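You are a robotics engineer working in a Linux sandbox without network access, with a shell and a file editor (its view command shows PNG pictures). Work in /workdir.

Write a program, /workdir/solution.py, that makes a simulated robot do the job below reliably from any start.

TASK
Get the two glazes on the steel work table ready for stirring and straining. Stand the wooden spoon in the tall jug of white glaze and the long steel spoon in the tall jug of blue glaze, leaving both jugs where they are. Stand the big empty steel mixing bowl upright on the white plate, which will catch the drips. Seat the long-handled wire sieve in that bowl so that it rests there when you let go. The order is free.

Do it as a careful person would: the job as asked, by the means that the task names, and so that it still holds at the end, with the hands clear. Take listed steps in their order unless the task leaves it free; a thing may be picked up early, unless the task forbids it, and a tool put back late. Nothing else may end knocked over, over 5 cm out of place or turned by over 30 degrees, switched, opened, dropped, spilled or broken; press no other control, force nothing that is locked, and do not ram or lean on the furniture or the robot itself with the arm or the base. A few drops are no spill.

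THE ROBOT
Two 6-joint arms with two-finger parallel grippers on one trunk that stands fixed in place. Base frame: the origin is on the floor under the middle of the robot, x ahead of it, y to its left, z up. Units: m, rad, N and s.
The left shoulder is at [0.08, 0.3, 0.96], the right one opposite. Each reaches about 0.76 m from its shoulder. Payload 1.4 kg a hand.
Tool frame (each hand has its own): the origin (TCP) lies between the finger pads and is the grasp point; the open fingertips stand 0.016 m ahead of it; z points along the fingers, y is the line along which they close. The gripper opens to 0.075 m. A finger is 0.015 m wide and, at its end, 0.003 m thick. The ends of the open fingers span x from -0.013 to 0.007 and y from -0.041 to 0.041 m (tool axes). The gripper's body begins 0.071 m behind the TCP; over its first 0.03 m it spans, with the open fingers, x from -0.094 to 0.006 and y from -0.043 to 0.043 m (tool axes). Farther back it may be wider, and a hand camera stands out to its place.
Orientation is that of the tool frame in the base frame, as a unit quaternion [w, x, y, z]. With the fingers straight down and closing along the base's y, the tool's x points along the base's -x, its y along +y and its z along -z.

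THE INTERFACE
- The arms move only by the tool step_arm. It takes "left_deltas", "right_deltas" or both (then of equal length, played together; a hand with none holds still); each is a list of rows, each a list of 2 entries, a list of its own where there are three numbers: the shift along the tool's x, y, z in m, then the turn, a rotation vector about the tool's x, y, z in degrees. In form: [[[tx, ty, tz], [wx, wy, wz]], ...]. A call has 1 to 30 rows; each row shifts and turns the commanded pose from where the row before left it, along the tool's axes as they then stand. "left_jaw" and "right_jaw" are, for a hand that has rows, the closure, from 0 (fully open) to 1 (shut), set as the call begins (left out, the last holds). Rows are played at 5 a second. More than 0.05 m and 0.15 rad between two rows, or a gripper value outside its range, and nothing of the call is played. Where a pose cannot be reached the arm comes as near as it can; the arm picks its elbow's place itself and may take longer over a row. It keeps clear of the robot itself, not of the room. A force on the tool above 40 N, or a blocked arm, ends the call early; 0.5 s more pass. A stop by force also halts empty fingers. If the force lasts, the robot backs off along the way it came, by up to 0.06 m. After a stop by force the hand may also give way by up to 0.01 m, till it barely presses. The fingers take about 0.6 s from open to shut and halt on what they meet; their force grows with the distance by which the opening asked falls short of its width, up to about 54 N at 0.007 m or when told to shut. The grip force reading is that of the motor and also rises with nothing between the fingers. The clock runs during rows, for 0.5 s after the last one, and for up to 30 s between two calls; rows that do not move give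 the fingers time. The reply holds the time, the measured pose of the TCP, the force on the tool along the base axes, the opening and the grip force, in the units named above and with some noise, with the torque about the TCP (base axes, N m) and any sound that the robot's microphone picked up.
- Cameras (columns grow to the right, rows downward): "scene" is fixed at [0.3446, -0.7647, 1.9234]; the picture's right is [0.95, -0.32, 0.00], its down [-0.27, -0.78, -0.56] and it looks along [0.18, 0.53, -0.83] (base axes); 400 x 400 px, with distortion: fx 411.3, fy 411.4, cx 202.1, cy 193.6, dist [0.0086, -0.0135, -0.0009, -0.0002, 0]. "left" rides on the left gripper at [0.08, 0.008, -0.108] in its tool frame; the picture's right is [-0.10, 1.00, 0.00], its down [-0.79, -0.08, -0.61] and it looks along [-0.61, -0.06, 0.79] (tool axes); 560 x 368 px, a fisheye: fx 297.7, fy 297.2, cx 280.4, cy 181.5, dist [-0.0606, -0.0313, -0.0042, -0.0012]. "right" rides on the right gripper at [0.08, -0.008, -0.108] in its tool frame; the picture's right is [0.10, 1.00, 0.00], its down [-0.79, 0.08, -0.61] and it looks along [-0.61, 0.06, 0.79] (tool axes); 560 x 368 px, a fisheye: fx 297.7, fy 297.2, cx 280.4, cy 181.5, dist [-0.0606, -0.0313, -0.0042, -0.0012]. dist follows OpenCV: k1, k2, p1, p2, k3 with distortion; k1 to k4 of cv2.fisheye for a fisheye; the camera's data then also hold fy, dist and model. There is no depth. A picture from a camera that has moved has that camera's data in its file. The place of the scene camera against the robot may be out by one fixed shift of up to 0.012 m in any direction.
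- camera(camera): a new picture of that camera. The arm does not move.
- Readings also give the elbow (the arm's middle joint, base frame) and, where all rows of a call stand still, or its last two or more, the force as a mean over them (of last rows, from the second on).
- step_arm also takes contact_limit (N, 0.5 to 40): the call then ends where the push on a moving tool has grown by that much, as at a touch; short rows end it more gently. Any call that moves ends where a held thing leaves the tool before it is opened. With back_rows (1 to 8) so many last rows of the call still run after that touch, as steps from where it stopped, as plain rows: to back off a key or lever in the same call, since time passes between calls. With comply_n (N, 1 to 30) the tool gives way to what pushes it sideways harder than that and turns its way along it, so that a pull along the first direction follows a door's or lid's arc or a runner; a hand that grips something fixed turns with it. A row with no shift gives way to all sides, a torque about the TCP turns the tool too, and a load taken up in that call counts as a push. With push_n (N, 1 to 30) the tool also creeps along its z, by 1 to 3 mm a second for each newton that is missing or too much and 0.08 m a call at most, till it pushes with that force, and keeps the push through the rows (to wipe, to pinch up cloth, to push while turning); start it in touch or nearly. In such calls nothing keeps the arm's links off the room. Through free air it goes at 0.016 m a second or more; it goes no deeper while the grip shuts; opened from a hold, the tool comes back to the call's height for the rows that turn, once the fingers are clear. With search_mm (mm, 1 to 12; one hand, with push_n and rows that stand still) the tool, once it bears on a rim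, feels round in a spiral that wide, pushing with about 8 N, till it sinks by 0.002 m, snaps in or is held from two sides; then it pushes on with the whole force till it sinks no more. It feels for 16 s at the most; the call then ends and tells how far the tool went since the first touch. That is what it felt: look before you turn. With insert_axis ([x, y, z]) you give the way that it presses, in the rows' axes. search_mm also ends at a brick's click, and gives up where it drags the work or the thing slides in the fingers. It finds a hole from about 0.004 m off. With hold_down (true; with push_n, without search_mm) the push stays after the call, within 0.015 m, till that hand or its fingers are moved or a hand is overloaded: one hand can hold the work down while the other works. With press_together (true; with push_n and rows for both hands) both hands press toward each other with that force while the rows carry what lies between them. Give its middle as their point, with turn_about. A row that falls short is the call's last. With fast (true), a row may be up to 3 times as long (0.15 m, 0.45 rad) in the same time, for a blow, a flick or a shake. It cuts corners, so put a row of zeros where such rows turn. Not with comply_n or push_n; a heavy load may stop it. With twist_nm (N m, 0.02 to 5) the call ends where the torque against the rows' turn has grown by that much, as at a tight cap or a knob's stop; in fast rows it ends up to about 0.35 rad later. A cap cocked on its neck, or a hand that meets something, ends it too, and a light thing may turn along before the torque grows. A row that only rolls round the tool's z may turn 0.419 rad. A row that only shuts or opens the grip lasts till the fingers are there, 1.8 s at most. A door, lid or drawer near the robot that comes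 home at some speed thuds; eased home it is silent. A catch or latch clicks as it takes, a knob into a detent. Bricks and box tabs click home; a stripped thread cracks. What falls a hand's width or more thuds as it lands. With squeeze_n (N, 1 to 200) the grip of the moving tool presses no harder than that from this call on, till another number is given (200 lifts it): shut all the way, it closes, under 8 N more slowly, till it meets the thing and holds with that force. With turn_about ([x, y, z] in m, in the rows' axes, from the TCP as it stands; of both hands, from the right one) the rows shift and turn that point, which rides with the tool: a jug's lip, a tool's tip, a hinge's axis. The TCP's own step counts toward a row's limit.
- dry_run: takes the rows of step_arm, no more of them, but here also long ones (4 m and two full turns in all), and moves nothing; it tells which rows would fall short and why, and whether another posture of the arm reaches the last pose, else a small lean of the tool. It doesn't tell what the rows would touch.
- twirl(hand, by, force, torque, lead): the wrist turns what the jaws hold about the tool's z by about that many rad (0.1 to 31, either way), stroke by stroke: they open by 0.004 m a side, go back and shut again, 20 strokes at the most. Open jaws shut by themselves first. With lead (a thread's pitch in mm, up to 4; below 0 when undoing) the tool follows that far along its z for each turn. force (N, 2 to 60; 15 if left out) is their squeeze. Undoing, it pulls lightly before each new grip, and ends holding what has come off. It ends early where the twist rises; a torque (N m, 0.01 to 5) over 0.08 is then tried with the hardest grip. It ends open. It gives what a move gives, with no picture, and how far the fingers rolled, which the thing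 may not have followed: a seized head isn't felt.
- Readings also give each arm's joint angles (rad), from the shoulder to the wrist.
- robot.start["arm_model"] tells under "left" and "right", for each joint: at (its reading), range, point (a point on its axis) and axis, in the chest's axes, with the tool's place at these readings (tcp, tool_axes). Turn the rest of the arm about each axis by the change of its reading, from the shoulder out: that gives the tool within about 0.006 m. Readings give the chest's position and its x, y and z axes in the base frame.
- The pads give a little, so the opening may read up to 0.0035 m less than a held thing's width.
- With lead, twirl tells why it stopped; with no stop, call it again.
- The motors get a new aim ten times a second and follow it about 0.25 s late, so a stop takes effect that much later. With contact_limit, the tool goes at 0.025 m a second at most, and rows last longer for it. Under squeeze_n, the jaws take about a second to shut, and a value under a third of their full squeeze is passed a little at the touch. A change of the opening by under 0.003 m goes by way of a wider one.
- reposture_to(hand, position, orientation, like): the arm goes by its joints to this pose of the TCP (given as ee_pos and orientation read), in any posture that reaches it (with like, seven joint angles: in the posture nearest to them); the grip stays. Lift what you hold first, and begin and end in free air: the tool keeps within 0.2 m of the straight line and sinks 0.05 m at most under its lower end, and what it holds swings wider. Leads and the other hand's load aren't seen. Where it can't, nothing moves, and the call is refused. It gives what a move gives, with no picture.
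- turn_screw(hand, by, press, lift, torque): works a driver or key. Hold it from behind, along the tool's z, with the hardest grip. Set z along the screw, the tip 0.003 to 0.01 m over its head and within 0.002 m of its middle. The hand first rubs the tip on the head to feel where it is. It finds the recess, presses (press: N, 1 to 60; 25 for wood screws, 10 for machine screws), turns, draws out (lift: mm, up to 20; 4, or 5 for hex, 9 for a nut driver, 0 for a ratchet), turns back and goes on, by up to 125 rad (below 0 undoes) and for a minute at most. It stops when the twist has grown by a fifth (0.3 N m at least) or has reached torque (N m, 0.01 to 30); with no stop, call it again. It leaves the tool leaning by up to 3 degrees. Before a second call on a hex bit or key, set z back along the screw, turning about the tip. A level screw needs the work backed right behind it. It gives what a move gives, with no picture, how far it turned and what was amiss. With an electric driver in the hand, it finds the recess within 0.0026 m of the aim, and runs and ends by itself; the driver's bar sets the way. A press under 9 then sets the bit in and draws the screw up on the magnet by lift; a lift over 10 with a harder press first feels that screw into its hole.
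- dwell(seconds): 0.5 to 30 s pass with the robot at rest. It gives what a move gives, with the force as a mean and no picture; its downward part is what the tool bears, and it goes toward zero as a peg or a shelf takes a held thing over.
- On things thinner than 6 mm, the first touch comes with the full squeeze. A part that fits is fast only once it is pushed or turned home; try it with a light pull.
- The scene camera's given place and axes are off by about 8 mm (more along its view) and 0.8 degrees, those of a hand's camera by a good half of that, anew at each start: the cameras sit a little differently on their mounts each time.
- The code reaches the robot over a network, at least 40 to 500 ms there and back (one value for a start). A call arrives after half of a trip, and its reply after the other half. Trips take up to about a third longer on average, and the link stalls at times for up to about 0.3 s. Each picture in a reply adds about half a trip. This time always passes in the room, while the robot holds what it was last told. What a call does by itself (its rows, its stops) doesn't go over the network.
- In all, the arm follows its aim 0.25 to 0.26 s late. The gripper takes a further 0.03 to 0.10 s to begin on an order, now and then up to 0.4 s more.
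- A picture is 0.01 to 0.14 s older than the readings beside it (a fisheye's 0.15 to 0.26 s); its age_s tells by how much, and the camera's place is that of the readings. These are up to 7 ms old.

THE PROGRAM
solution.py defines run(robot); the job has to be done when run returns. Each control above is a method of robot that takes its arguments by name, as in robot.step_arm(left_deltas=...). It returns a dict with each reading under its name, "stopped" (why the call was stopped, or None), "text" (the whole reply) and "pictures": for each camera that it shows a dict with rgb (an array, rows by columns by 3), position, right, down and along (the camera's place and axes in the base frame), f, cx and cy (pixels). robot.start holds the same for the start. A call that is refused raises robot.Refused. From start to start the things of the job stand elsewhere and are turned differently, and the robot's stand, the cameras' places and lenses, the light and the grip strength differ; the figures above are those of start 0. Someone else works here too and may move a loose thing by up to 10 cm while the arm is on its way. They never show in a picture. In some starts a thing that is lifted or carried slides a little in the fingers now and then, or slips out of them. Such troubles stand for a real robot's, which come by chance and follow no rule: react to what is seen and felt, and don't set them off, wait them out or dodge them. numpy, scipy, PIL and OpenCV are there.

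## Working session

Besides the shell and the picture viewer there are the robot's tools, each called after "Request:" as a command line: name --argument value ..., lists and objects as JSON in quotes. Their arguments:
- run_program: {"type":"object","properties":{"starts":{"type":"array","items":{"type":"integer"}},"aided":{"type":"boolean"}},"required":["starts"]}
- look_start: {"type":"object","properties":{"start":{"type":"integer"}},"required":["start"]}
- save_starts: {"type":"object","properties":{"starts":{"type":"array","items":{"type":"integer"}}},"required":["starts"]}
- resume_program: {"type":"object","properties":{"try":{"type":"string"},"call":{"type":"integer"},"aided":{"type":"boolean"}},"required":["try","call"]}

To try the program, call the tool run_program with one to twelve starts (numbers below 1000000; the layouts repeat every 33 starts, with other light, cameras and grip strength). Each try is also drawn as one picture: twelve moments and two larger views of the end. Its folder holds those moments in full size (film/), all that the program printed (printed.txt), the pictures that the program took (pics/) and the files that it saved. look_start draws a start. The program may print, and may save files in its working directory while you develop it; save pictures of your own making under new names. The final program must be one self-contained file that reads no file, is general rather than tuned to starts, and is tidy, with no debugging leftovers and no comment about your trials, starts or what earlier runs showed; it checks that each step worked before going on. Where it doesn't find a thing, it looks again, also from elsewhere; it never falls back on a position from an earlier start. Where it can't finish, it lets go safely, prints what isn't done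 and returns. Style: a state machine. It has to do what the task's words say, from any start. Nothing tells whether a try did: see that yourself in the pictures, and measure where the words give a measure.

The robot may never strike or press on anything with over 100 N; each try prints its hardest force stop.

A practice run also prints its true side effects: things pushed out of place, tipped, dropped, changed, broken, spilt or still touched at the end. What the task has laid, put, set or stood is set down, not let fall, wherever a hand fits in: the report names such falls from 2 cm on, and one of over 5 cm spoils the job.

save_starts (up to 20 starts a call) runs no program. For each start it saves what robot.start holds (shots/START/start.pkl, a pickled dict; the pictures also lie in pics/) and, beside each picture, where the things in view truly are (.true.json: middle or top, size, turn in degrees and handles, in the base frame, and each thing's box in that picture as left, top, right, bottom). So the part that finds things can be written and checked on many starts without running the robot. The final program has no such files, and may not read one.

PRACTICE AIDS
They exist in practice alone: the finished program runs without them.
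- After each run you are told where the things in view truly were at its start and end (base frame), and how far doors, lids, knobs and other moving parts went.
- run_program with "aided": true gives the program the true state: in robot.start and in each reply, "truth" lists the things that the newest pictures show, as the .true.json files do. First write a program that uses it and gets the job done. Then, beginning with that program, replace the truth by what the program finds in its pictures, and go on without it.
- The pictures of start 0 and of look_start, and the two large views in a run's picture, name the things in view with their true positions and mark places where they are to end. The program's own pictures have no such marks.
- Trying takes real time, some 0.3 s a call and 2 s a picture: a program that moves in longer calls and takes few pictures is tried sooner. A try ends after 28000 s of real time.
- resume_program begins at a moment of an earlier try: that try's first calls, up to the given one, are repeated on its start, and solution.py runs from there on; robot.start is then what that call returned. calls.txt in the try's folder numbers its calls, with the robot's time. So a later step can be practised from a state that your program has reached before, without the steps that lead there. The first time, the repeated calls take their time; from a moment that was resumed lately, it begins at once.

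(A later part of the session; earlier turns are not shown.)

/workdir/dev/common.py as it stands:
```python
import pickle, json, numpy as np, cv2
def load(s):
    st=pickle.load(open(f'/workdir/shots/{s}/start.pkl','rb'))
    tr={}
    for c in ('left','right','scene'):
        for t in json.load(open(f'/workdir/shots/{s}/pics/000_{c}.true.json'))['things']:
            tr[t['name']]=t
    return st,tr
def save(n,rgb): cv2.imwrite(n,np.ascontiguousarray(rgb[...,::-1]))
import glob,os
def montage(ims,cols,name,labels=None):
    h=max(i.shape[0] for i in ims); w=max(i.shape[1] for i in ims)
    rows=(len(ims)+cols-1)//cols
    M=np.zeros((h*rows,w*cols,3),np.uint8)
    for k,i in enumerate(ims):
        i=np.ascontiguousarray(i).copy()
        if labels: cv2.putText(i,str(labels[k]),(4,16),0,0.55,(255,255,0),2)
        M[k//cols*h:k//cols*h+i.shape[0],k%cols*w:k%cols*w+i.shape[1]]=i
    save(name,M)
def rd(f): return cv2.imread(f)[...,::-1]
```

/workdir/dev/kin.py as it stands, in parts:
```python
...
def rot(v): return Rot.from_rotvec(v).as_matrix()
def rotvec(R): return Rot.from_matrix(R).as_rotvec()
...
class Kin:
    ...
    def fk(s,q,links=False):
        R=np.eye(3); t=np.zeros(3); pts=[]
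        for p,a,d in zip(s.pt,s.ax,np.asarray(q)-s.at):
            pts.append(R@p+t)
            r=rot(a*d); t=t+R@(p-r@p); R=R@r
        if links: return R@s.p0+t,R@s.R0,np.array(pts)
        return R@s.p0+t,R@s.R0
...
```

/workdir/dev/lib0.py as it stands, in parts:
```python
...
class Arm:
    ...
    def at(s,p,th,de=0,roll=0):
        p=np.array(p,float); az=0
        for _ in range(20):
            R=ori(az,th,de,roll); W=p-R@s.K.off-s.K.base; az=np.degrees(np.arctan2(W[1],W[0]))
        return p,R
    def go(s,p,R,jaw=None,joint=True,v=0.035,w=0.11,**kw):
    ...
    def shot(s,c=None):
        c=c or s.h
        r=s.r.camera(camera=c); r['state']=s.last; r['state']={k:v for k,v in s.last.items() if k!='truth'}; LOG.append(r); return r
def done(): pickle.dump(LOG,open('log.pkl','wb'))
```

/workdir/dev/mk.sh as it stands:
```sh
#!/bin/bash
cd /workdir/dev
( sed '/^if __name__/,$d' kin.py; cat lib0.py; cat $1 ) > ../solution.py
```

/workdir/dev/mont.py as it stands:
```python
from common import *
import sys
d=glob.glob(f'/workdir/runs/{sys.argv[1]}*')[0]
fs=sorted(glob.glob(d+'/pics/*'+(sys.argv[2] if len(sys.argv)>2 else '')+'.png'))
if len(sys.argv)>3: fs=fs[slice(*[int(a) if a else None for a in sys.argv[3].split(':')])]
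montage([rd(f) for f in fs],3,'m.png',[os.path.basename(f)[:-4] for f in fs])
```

View /workdir/dev/m.png

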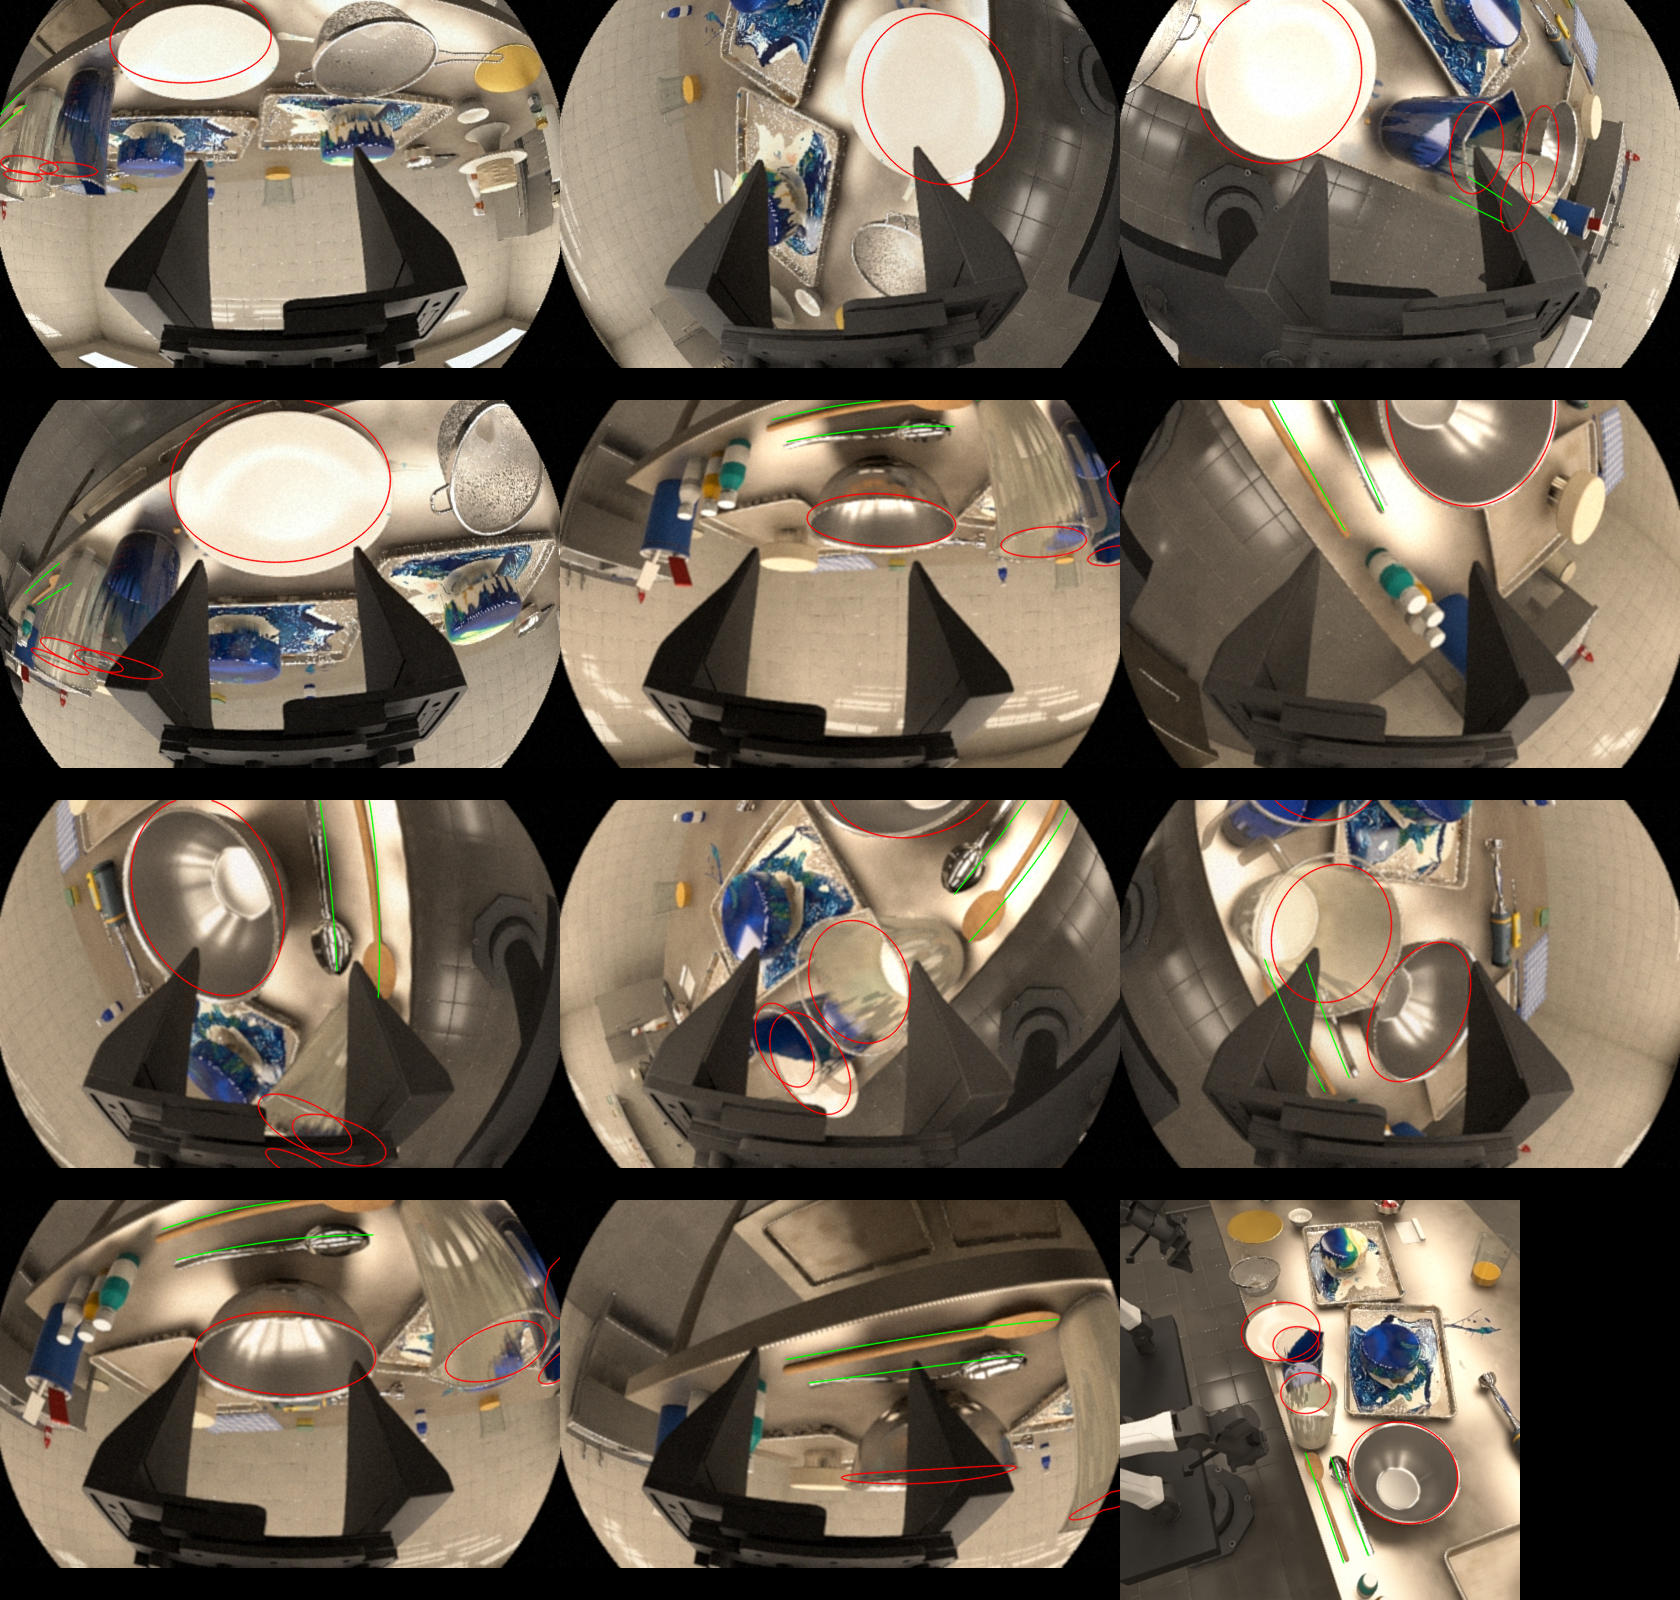

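```bash
cd /workdir/dev; cat > ba.py <<'E'
from common import *; from cam import *; from kin import *
from scipy.optimize import least_squares
import sys,itertools
np.set_printoptions(precision=2,suppress=True,linewidth=200)
def views(run,h):
    d=glob.glob(f'/workdir/runs/{run}*')[0]
    L=pickle.load(open(d+'/log.pkl','rb')); V=[]
    for r in L:
        if h in r.get('pictures',{}):
            C=Cam(r['pictures'][h]); C.q=np.array(r['state'][h+'_joint angles'])[[0,1,3,4,5,6]]; C.open=r['state'][h+'_opening']; C.st=r['state']; V.append(C)
    return V
def gmask(h):
    m=np.full((368,560),255,np.uint8)
    P=[np.array([[196,138],[75,280],[120,368],[420,368],[465,290],[358,150],[340,305],[270,298],[200,292]])]
    if h=='left': P=[np.c_[560-p[:,0],p[:,1]] for p in P]
    cv2.fillPoly(m,P,0); m=cv2.erode(m,np.ones((15,15)))
    v,u=np.mgrid[:368,:560]; m[np.hypot(u-280,v-182)>272]=0
    return m
def matches(V,h):
    sift=cv2.SIFT_create(contrastThreshold=0.015); F=[]
    for C in V:
        g=cv2.cvtColor(C.rgb,cv2.COLOR_RGB2GRAY)
        k,d=sift.detectAndCompute(g,gmask(h)); d=np.sqrt(d/d.sum(1,keepdims=True))
        F.append((C.ray(np.array([p.pt for p in k]))@C.R,d))
    M=[]
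    for i,j in itertools.combinations(range(len(V)),2):
        D=F[i][1]@F[j][1].T; D=np.sqrt(np.maximum(2-2*D,0))
        b=D.argmin(1); s=np.sort(D,1); ok=(s[:,0]<0.8*s[:,1])&(D.argmin(0)[b]==np.arange(len(b)))
        for a in np.nonzero(ok)[0]: M.append((i,j,F[i][0][a],F[j][0][b[a]]))
    return [np.array(x) for x in zip(*M)]
def epi(P,R,M):
    i,j,a,b=M; a=np.einsum('nij,nj->ni',R[i],a); b=np.einsum('nij,nj->ni',R[j],b); t=P[j]-P[i]; t/=np.linalg.norm(t,axis=1,keepdims=True)
    na=np.cross(t,a); nb=np.cross(t,b)
    return (na*b).sum(1)/np.sqrt((na**2).sum(1)+(nb**2).sum(1)+1e-4)*298
if __name__=='__main__':
  st,tr=load(0)
  for h in ('left','right'):
    K=Kin(st,h); V=views('005',h)[:9 if h=='left' else 8]; M=matches(V,h)
    T=[K.fk(C.q) for C in V]
    loc=[(R.T@(C.p-p),R.T@C.R) for C,(p,R) in zip(V,T)]
    print([l[0].round(4)*1000 for l in loc[:3]])
    def poses(x):
        P=[];Rs=[]
        for C,(lp,lR) in zip(V,loc):
            p,R=K.fk(C.q+x[:6]); P.append(p+R@(lp+x[6:9])); Rs.append(R@rot(x[9:12])@lR)
        return np.array(P),np.array(Rs)
    sig=np.r_[[0.03]*6,[0.003]*3,[0.006]*3]
    x=np.zeros(12); e=epi(*poses(x),M); print(h,len(e),'median',np.median(abs(e)))
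    for sc in (8,4,2,1,1,0.7):
        for it in range(3):
            w=1/(1+(epi(*poses(x),M)/sc)**2)
            x=least_squares(lambda x:np.r_[epi(*poses(x),M)*w/max(sc,1),x/sig],x,x_scale=sig,max_nfev=4).x
        e=epi(*poses(x),M); print(sc,np.median(abs(e)),(abs(e)<1).sum(),np.degrees(x[:6]),x[6:9]*1000,np.degrees(x[9:]))
    for i,j in itertools.combinations(range(len(V)),2):
        m=(M[0]==i)&(M[1]==j)
        if m.sum()>15: print(i,j,m.sum(),(abs(e[m])<1).sum(),np.median(abs(e[m])).round(2),end=' | ')
    print()
    for C in V:
        p,R=K.fk(C.q); p2,R2=K.fk(C.q+x[:6]); print((p2-p)*1000,np.degrees(rotvec(R2@R.T)))
E
time python3 ba.py
```

```text
[array([  79.9,    7.9, -108.4]), array([  79.8,    7.6, -108. ]), array([  80. ,    8.1, -108.1])]
left 1499 median 4.239814480669496
8 1.3993711302112204 610 [ 0.    0.82  1.76  2.33 -2.43 -1.95] [ 2.07 -0.69 -1.62] [-0.11  0.03  0.1 ]
4 1.306173319721565 635 [-0.    1.21  1.8   2.29 -2.73 -2.18] [ 2.25 -0.41 -3.11] [-0.08 -0.05  0.11]
2 1.2831608836777437 657 [-0.    1.24  1.44  2.44 -2.68 -2.27] [ 3.27  0.63 -4.63] [ 0.01 -0.19  0.09]
1 1.2882153831340142 663 [-0.    1.4   0.98  2.75 -2.68 -2.32] [ 3.02  0.78 -5.41] [ 0.02 -0.2   0.08]
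1 1.2883918874510831 664 [-0.    1.42  0.93  2.79 -2.68 -2.32] [ 2.98  0.79 -5.5 ] [ 0.02 -0.2   0.08]
0.7 1.293447056821615 659 [ 0.    1.3   1.09  2.73 -2.69 -2.35] [ 2.91  0.64 -4.86] [ 0.01 -0.19  0.09]
0 1 23 4 8.62 | 0 2 27 7 63.64 | 0 3 17 4 42.01 | 0 4 28 12 4.87 | 0 5 34 9 11.24 | 0 7 71 27 1.35 | 0 8 360 217 0.81 | 1 2 32 12 7.83 | 1 3 17 0 84.75 | 1 4 32 9 19.48 | 1 5 27 8 6.47 | 1 7 29 12 1.3 | 1 8 24 6 41.42 | 2 3 147 95 0.73 | 2 4 34 15 1.37 | 2 5 25 0 45.46 | 2 6 20 4 48.98 | 2 7 18 5 22.19 | 2 8 23 3 73.27 | 3 4 31 5 3.76 | 3 5 17 1 33.68 | 3 7 18 1 117.84 | 3 8 19 0 73.57 | 4 5 119 92 0.52 | 4 6 18 1 83.37 | 4 7 64 39 0.43 | 4 8 23 10 1.83 | 5 6 21 1 63.95 | 5 7 37 24 0.9 | 5 8 21 3 1.82 | 6 7 19 0 83.1 | 7 8 54 32 0.47 | 
[ -6.02  -6.05 -16.7 ] [-0.51  5.05 -3.54]
[ -2.76  -8.99 -20.73] [-2.63  4.52 -3.33]
[ -5.2  -11.7  -18.42] [-3.6   3.79 -3.33]
[ -5.63 -10.98 -21.7 ] [-3.34  5.01 -3.22]
[ -7.22  -7.17 -23.29] [ 0.21  5.92 -3.4 ]
[ -7.49  -6.51 -23.  ] [ 1.01  4.99 -3.55]
[ -4.26  -7.36 -23.98] [ 2.06  4.64 -3.55]
[-11.84  -2.74 -14.07] [-0.26  5.36 -3.1 ]
[ -5.69  -5.98 -16.29] [-0.41  5.07 -3.55]
[array([  79.4,   -7.4, -107.8]), array([  80. ,   -7.7, -107.7]), array([  79.9,   -8. , -108.2])]
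right 768 median 27.24166214903709
8 27.8209317715624 150 [ 0.    0.69  0.93  0.71 -0.43  1.72] [-0.24  2.36 -0.26] [-0.1  -0.01  0.  ]
4 27.753383573416755 144 [-0.    0.96  1.18  0.48 -0.43  1.89] [0.37 2.35 0.08] [-0.09  0.01  0.01]
2 27.630476562773474 151 [ 0.    1.12  1.2   0.27 -0.35  2.03] [1.21 2.57 0.6 ] [-0.06  0.02  0.01]
1 27.663660709122137 152 [ 0.    1.    1.28  0.18 -0.12  2.34] [1.93 3.07 0.52] [-0.02 -0.03  0.  ]
1 27.594193587797793 156 [-0.    0.76  1.31  0.15 -0.05  2.47] [1.88 3.31 0.13] [ 0.01 -0.04  0.  ]
0.7 27.756494440506003 157 [-0.    0.46  1.13  0.37  0.02  2.54] [ 1.37  3.24 -0.25] [ 0.01 -0.05  0.01]
0 1 28 3 54.27 | 0 2 24 2 68.46 | 0 3 25 1 112.89 | 0 4 18 1 110.21 | 0 5 93 54 0.75 | 0 6 33 8 30.72 | 0 7 19 0 71.03 | 1 2 34 10 34.26 | 1 3 32 6 60.27 | 1 4 40 5 15.07 | 1 5 22 9 6.74 | 1 7 18 0 76.28 | 2 3 48 14 3.11 | 2 4 36 4 21.83 | 2 5 20 3 13.59 | 2 7 17 0 67.47 | 3 4 37 11 3.28 | 3 5 31 1 80.8 | 3 7 16 0 56.16 | 4 5 20 5 5.04 | 5 6 26 4 65.57 | 5 7 19 0 79.25 | 6 7 45 15 1.89 | 
[ 0.35  1.9  -9.06] [ 2.33  1.16 -1.88]
[ 0.43 -0.32 -9.45] [ 1.98  1.19 -2.23]
[ -2.86   0.77 -11.25] [ 1.69  1.57 -2.24]
[ -0.59  -0.74 -12.78] [ 1.53  2.12 -1.86]
[  2.23  -0.45 -10.44] [ 1.45  2.19 -1.84]
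[-0.77  2.19 -8.61] [ 1.74  1.54 -2.22]
[-4.01  4.37 -9.24] [ 1.99  1.14 -2.25]
[-5.15  1.9  -8.74] [ 1.22  1.95 -2.23]
real	0m3.763s
user	0m6.067s
sys	0m0.382s
```

```bash
cd /workdir; cat > dev/e2.py <<'E'
def run(robot):
    L=Arm(robot,'left'); R=Arm(robot,'right')
    for A in (L,R):
        p=A.cmd[0].copy(); p[2]=1.01; A.go(p,A.cmd[1],joint=False)
    L.go(*L.at([0.30,0.3,1.2],50,0,0))
    R.go(*R.at([0.30,-0.4,1.18],45,0,0)); R.shot()
    for p,th,de,ro in [([0.33,-0.4,1.13],30,0,0),([0.33,-0.42,1.08],15,0,0),([0.36,-0.42,1.12],25,0,-30),([0.38,-0.45,1.14],30,0,-60),([0.42,-0.48,1.14],30,0,-90),
        ([0.42,-0.48,1.14],30,-25,-90),([0.42,-0.50,1.16],35,-20,-112),([0.42,-0.55,1.14],35,20,-90),([0.42,-0.55,1.12],30,30,-60),([0.42,-0.5,1.22],50,0,-112),([0.45,-0.45,1.27],60,0,-112),([0.40,-0.38,1.25],55,-20,-100),
        ([0.36,-0.38,1.25],55,0,-70),([0.33,-0.38,1.22],50,0,-35),([0.30,-0.35,1.2],45,0,0),([0.33,-0.35,1.22],50,0,35),([0.36,-0.33,1.24],50,0,70),([0.42,-0.33,1.24],50,0,100),([0.42,-0.33,1.24],50,25,100),([0.42,-0.36,1.18],35,20,110),([0.45,-0.40,1.12],25,10,90),
        ([0.47,-0.42,1.06],25,0,90),([0.45,-0.43,1.03],12,0,75),([0.45,-0.43,1.06],20,15,75),([0.45,-0.43,1.06],20,-15,75),([0.40,-0.43,1.08],20,0,40),([0.33,-0.42,1.08],15,0,0)]:
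        if R.go(*R.at(p,th,de,ro)): R.shot()
    R.shot('scene')
    R.go(*R.at([0.30,-0.3,1.25],60,0,0))
    R.go(*R.at([0.36,-0.1,1.3],75,0,0))
    L.go(*L.at([0.30,0.2,1.3],80,0,90)); L.shot()
    L.go(*L.at([0.32,0.15,1.3],80,-20,90)); L.shot()
    R.go(*R.at([0.36,-0.1,1.3],75,0,90)); L.shot()
    R.go(*R.at([0.36,-0.1,1.3],75,0,-90)); L.shot()
    R.go(*R.at([0.36,-0.1,1.3],75,0,0),jaw=1.0); L.shot(); R.shot('scene')
    done()
E
dev/mk.sh e2.py
```

```text
(no output)
```

Request:
run_program --starts '[0,4]' --aided true

```text
start 0: the program ran to its end; ended at 73 s after 71 calls; force stops 0; side effects: none; picture: runs/006_start0/film.png
truly, at the start (base frame, m): wooden spoon middle [0.46, -0.43, 0.908], turned 90.0 degrees; white glaze jug middle [0.482, -0.201, 1.002], turned -75.0 degrees; serving spoon middle [0.52, -0.45, 0.911], turned 90.0 degrees; blue glaze jug middle [0.492, -0.068, 1.0], turned 16.0 degrees; steel mixing bowl middle [0.65, -0.45, 0.962], turned 90.0 degrees; plate top [0.515, 0.16, 0.905], turned 90.0 degrees; sieve middle [0.479, 0.481, 0.946], turned 95.0 degrees; white plate middle [0.515, 0.16, 0.913], turned 90.0 degrees; teal gel colour middle [0.478, -0.647, 0.956], turned 85.0 degrees; large sponge crumb middle [0.492, 0.012, 0.904], turned 110.0 degrees; lid middle [0.478, -0.647, 1.008], turned 85.0 degrees; egg yellow gel colour middle [0.49, -0.699, 0.956], turned 100.0 degrees; lid middle [0.49, -0.699, 1.008], turned 100.0 degrees; white gel colour middle [0.478, -0.751, 0.956], turned 115.0 degrees
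truly, at the end (base frame, m): wooden spoon middle [0.46, -0.43, 0.908], turned 90.0 degrees; white glaze jug middle [0.482, -0.201, 1.002], turned -75.0 degrees; serving spoon middle [0.52, -0.45, 0.911], turned 90.0 degrees; blue glaze jug middle [0.492, -0.068, 1.0], turned 16.0 degrees; steel mixing bowl middle [0.65, -0.45, 0.962], turned 90.0 degrees; plate top [0.515, 0.16, 0.905], turned 90.0 degrees; sieve middle [0.479, 0.481, 0.946], turned 95.0 degrees; white plate middle [0.515, 0.16, 0.913], turned 90.0 degrees; large sponge crumb middle [0.492, 0.012, 0.904], turned 110.0 degrees
.05] 0.075 0.0
right [ 0.33 -0.35  1.22] n 7 err [-0.0004  0.0019 -0.0022] [-0.2  0.6  0.5] None [] 36.2 [-0.5, 1.5, -6.4] [-0.01, -0.04, 0.13] 0.075 0.0
right [ 0.36 -0.33  1.24] n 6 err [-0.0007  0.0004 -0.0016] [-0.2  0.2  0.1] None [] 38.2 [-3.3, -1.7, -7.0] [-0.03, -0.06, 0.07] 0.075 0.1
right [ 0.42 -0.33  1.24] n 5 err [-0.0007 -0.0008 -0.0005] [-0.   0.1 -0.1] None [] 39.9 [1.2, -2.1, 4.8] [0.0, 0.1, 0.02] 0.075 0.0
right [ 0.42 -0.33  1.24] n 3 err [ 0.002   0.0003 -0.0021] [-0.3  0.9 -0.1] None [] 41.2 [3.5, -0.1, 3.8] [-0.03, 0.06, -0.09] 0.075 0.1
right [ 0.42 -0.36  1.18] n 4 err [0.001  0.0026 0.0052] [-0.6 -0.9  0.7] None [] 42.8 [1.8, -1.5, 3.3] [-0.01, -0.06, 0.07] 0.075 0.0
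right [ 0.45 -0.4   1.12] n 4 err [0.0009 0.0022 0.0007] [ 0.3 -0.4 -0.1] None [] 44.3 [0.2, -0.1, -0.5] [0.09, 0.02, -0.01] 0.075 0.1
right [ 0.47 -0.42  1.06] n 2 err [0.     0.     0.0052] [ 0.3 -0.7 -0.3] None [] 45.4 [0.3, 0.1, 2.2] [0.04, 0.02, -0.03] 0.075 0.1
right [ 0.45 -0.43  1.03] n 3 err [-0.0001  0.0009  0.0015] [0.2 0.  0.1] None [] 46.8 [-8.8, 5.0, -5.0] [-0.04, -0.02, -0.09] 0.075 0.1
right [ 0.45 -0.43  1.06] n 3 err [ 0.0012  0.0003 -0.0034] [-0.2  0.6  0.2] None [] 48.1 [6.5, -2.5, 3.5] [-0.02, 0.11, -0.04] 0.075 0.0
right [ 0.45 -0.43  1.06] n 5 err [-0.0003 -0.0003 -0.0005] [ 0.1 -0.3 -0.2] None [] 49.8 [-2.3, 0.6, -2.7] [0.07, -0.03, 0.01] 0.075 0.0
right [ 0.4  -0.43  1.08] n 5 err [ 0.0029 -0.0006 -0.0039] [-0.1  0.5 -0.4] None [] 51.5 [4.1, -0.5, 2.0] [-0.06, 0.03, -0.11] 0.075 0.1
right [ 0.33 -0.42  1.08] n 7 err [ 0.0039 -0.0026 -0.001 ] [-0.1 -0.  -0.4] None [] 53.6 [2.9, -2.2, 2.6] [-0.04, -0.06, -0.06] 0.075 0.1
right [ 0.3  -0.3   1.25] n 9 err [ 0.0009 -0.0015 -0.0022] [-0.1  0.7 -0.4] None [] 56.4 [1.7, 1.2, 4.8] [0.01, 0.12, -0.11] 0.075 0.0
right [ 0.36 -0.1   1.3 ] n 7 err [-0.0003 -0.0018 -0.0037] [-0.3  0.5 -0.2] None [] 58.5 [-1.6, -3.3, -7.6] [0.02, 0.01, 0.02] 0.075 0.2
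UNREACHABLE left [0.3 0.2 1.3] [-0.21 -0.5   1.52  1.16  0.31 -2.15] -0.093
UNREACHABLE left [0.32 0.15 1.3 ] [ 0.01 -0.38  1.48  1.03  0.31 -2.05] 0.006
right [ 0.36 -0.1   1.3 ] n 15 err [ 0.0016  0.0014 -0.0023] [-0.4  0.5  0.2] None [] 62.3 [1.1, 1.1, 3.4] [-0.11, 0.06, 0.02] 0.075 0.0
right [ 0.36 -0.1   1.3 ] n 30 err [ 0.0018  0.0002 -0.0021] [ 0.1  0.3 -0.3] None [] 69.2 [1.3, 1.3, 2.2] [0.01, 0.05, -0.11] 0.075 0.1
right [ 0.36 -0.1   1.3 ] n 15 err [ 0.      0.0012 -0.0001] [-0.1 -0.3  0.3] None [] 72.9 [-2.2, -0.1, -4.9] [0.01, -0.07, 0.03] 0.0 42.0

start 4: the program ran to its end; ended at 72 s after 71 calls; force stops 0; side effects: none; picture: runs/006_start4/film.png
truly, at the start (base frame, m): wooden spoon middle [0.46, -0.43, 0.908], turned 90.0 degrees; white glaze jug middle [0.482, -0.201, 1.002], turned -75.0 degrees; serving spoon middle [0.52, -0.45, 0.911], turned 90.0 degrees; blue glaze jug middle [0.492, -0.068, 1.0], turned 16.0 degrees; steel mixing bowl middle [0.65, -0.45, 0.962], turned 90.0 degrees; plate top [0.515, 0.16, 0.905], turned 90.0 degrees; sieve middle [0.514, 0.494, 0.946], turned 85.0 degrees; white plate middle [0.515, 0.16, 0.913], turned 90.0 degrees; teal gel colour middle [0.478, -0.647, 0.956], turned 85.0 degrees; large sponge crumb middle [0.492, 0.012, 0.904], turned 110.0 degrees; lid middle [0.478, -0.647, 1.008], turned 85.0 degrees; egg yellow gel colour middle [0.49, -0.699, 0.956], turned 100.0 degrees; lid middle [0.49, -0.699, 1.008], turned 100.0 degrees; white gel colour middle [0.478, -0.751, 0.956], turned 115.0 degrees
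truly, at the end (base frame, m): wooden spoon middle [0.46, -0.43, 0.908], turned 90.0 degrees; white glaze jug middle [0.482, -0.201, 1.002], turned -75.0 degrees; serving spoon middle [0.52, -0.45, 0.911], turned 90.0 degrees; blue glaze jug middle [0.492, -0.068, 1.0], turned 16.0 degrees; steel mixing bowl middle [0.65, -0.45, 0.962], turned 90.0 degrees; plate top [0.515, 0.16, 0.905], turned 90.0 degrees; sieve middle [0.514, 0.494, 0.946], turned 85.0 degrees; white plate middle [0.515, 0.16, 0.913], turned 90.0 degrees; large sponge crumb middle [0.492, 0.012, 0.904], turned 110.0 degrees
ht [ 0.33 -0.35  1.22] n 7 err [-0.0019  0.0001 -0.0019] [-0.3  0.6  0.4] None [] 35.8 [-0.3, 1.4, 0.3] [0.01, 0.07, 0.01] 0.0751 0.0
right [ 0.36 -0.33  1.24] n 6 err [-0.0006 -0.0003 -0.0033] [-0.3  0.5 -0.2] None [] 37.6 [-1.5, -0.4, -3.4] [-0.03, 0.04, 0.04] 0.0751 0.1
right [ 0.42 -0.33  1.24] n 5 err [-0.003  -0.0009  0.0018] [-0.2 -0.1 -0.1] None [] 39.3 [-0.7, -1.1, 2.9] [-0.06, 0.09, 0.03] 0.0751 0.1
right [ 0.42 -0.33  1.24] n 3 err [ 0.0008  0.0014 -0.0021] [-0.2  0.8  0. ] None [] 40.6 [0.5, 1.4, -0.5] [-0.02, 0.03, -0.05] 0.0751 0.1
right [ 0.42 -0.36  1.18] n 4 err [0.0012 0.0032 0.0046] [-0.3 -1.1  0.5] None [] 42.0 [-0.5, 2.1, -2.3] [-0.04, -0.08, 0.06] 0.0751 0.1
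right [ 0.45 -0.4   1.12] n 4 err [0.0009 0.003  0.0017] [ 0.5 -0.4 -0.1] None [] 43.5 [-6.7, 2.3, -6.5] [0.0, -0.14, 0.04] 0.0751 0.0
right [ 0.47 -0.42  1.06] n 2 err [-0.0009 -0.001   0.005 ] [ 0.3 -0.6 -0.2] None [] 44.6 [1.2, -1.0, 2.4] [0.05, 0.04, -0.02] 0.0751 0.1
right [ 0.45 -0.43  1.03] n 3 err [0.0007 0.0014 0.0021] [ 0.1 -0.4 -0. ] None [] 45.9 [-7.7, 5.8, -5.5] [-0.04, -0.05, -0.04] 0.0751 0.0
right [ 0.45 -0.43  1.06] n 3 err [ 0.0014 -0.0005 -0.0037] [-0.1  0.7  0. ] None [] 47.1 [5.5, -3.2, 4.4] [0.0, 0.13, -0.02] 0.0751 0.1
right [ 0.45 -0.43  1.06] n 5 err [-0.0002 -0.0008  0.001 ] [ 0.1 -0.4 -0. ] None [] 48.8 [-6.7, 0.0, -4.4] [0.03, -0.06, 0.04] 0.0751 0.1
right [ 0.4  -0.43  1.08] n 5 err [ 0.0038 -0.0011 -0.0039] [-0.4  0.3 -0.1] None [] 50.5 [6.8, -2.7, 4.3] [-0.01, 0.08, -0.02] 0.0751 0.1
right [ 0.33 -0.42  1.08] n 7 err [ 0.0031 -0.0028 -0.0005] [-0.1 -0.2 -0.5] None [] 52.5 [6.5, -2.7, 5.8] [-0.09, -0.03, -0.09] 0.0751 0.1
right [ 0.3  -0.3   1.25] n 9 err [ 0.0007 -0.0001 -0.0056] [-0.   1.  -0.1] None [] 55.1 [-1.2, 0.8, -2.0] [-0.02, 0.03, -0.04] 0.0751 0.0
right [ 0.36 -0.1   1.3 ] n 7 err [-0.0002 -0.0012 -0.0033] [-0.1  0.9 -0.3] None [] 57.2 [-0.7, 0.3, -0.6] [-0.1, 0.1, -0.05] 0.0751 0.0
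UNREACHABLE left [0.3 0.2 1.3] [-0.21 -0.51  1.52  1.16  0.31 -2.15] -0.091
UNREACHABLE left [0.32 0.15 1.3 ] [ 0.01 -0.38  1.48  1.03  0.31 -2.05] 0.008
right [ 0.36 -0.1   1.3 ] n 15 err [ 0.0016  0.0022 -0.002 ] [-0.4  0.5  0.3] None [] 61.0 [1.2, 1.4, 3.5] [-0.11, 0.03, 0.01] 0.0751 0.1
right [ 0.36 -0.1   1.3 ] n 30 err [ 0.0023 -0.0003 -0.0007] [ 0.3  0.4 -0.2] None [] 67.7 [1.0, -1.1, 0.3] [0.04, 0.03, -0.04] 0.0751 0.1
right [ 0.36 -0.1   1.3 ] n 15 err [0.0005 0.0013 0.0004] [ 0.  -0.3  0.4] None [] 71.5 [-0.7, -1.4, -7.0] [0.02, -0.13, 0.06] 0.0 40.5
```

```bash
cd /workdir/dev; ls ../runs; grep UNRE ../runs/006*/printed.txt; python3 mont.py 006 left 1:; cp m.png m0.png
```

```text
003_start27
004_start0
005_start0
006_start0
006_start4
../runs/006_start0/printed.txt:UNREACHABLE left [0.3 0.2 1.3] [-0.21 -0.5   1.52  1.16  0.31 -2.15] -0.093
../runs/006_start0/printed.txt:UNREACHABLE left [0.32 0.15 1.3 ] [ 0.01 -0.38  1.48  1.03  0.31 -2.05] 0.006
../runs/006_start4/printed.txt:UNREACHABLE left [0.3 0.2 1.3] [-0.21 -0.51  1.52  1.16  0.31 -2.15] -0.091
../runs/006_start4/printed.txt:UNREACHABLE left [0.32 0.15 1.3 ] [ 0.01 -0.38  1.48  1.03  0.31 -2.05] 0.008
```

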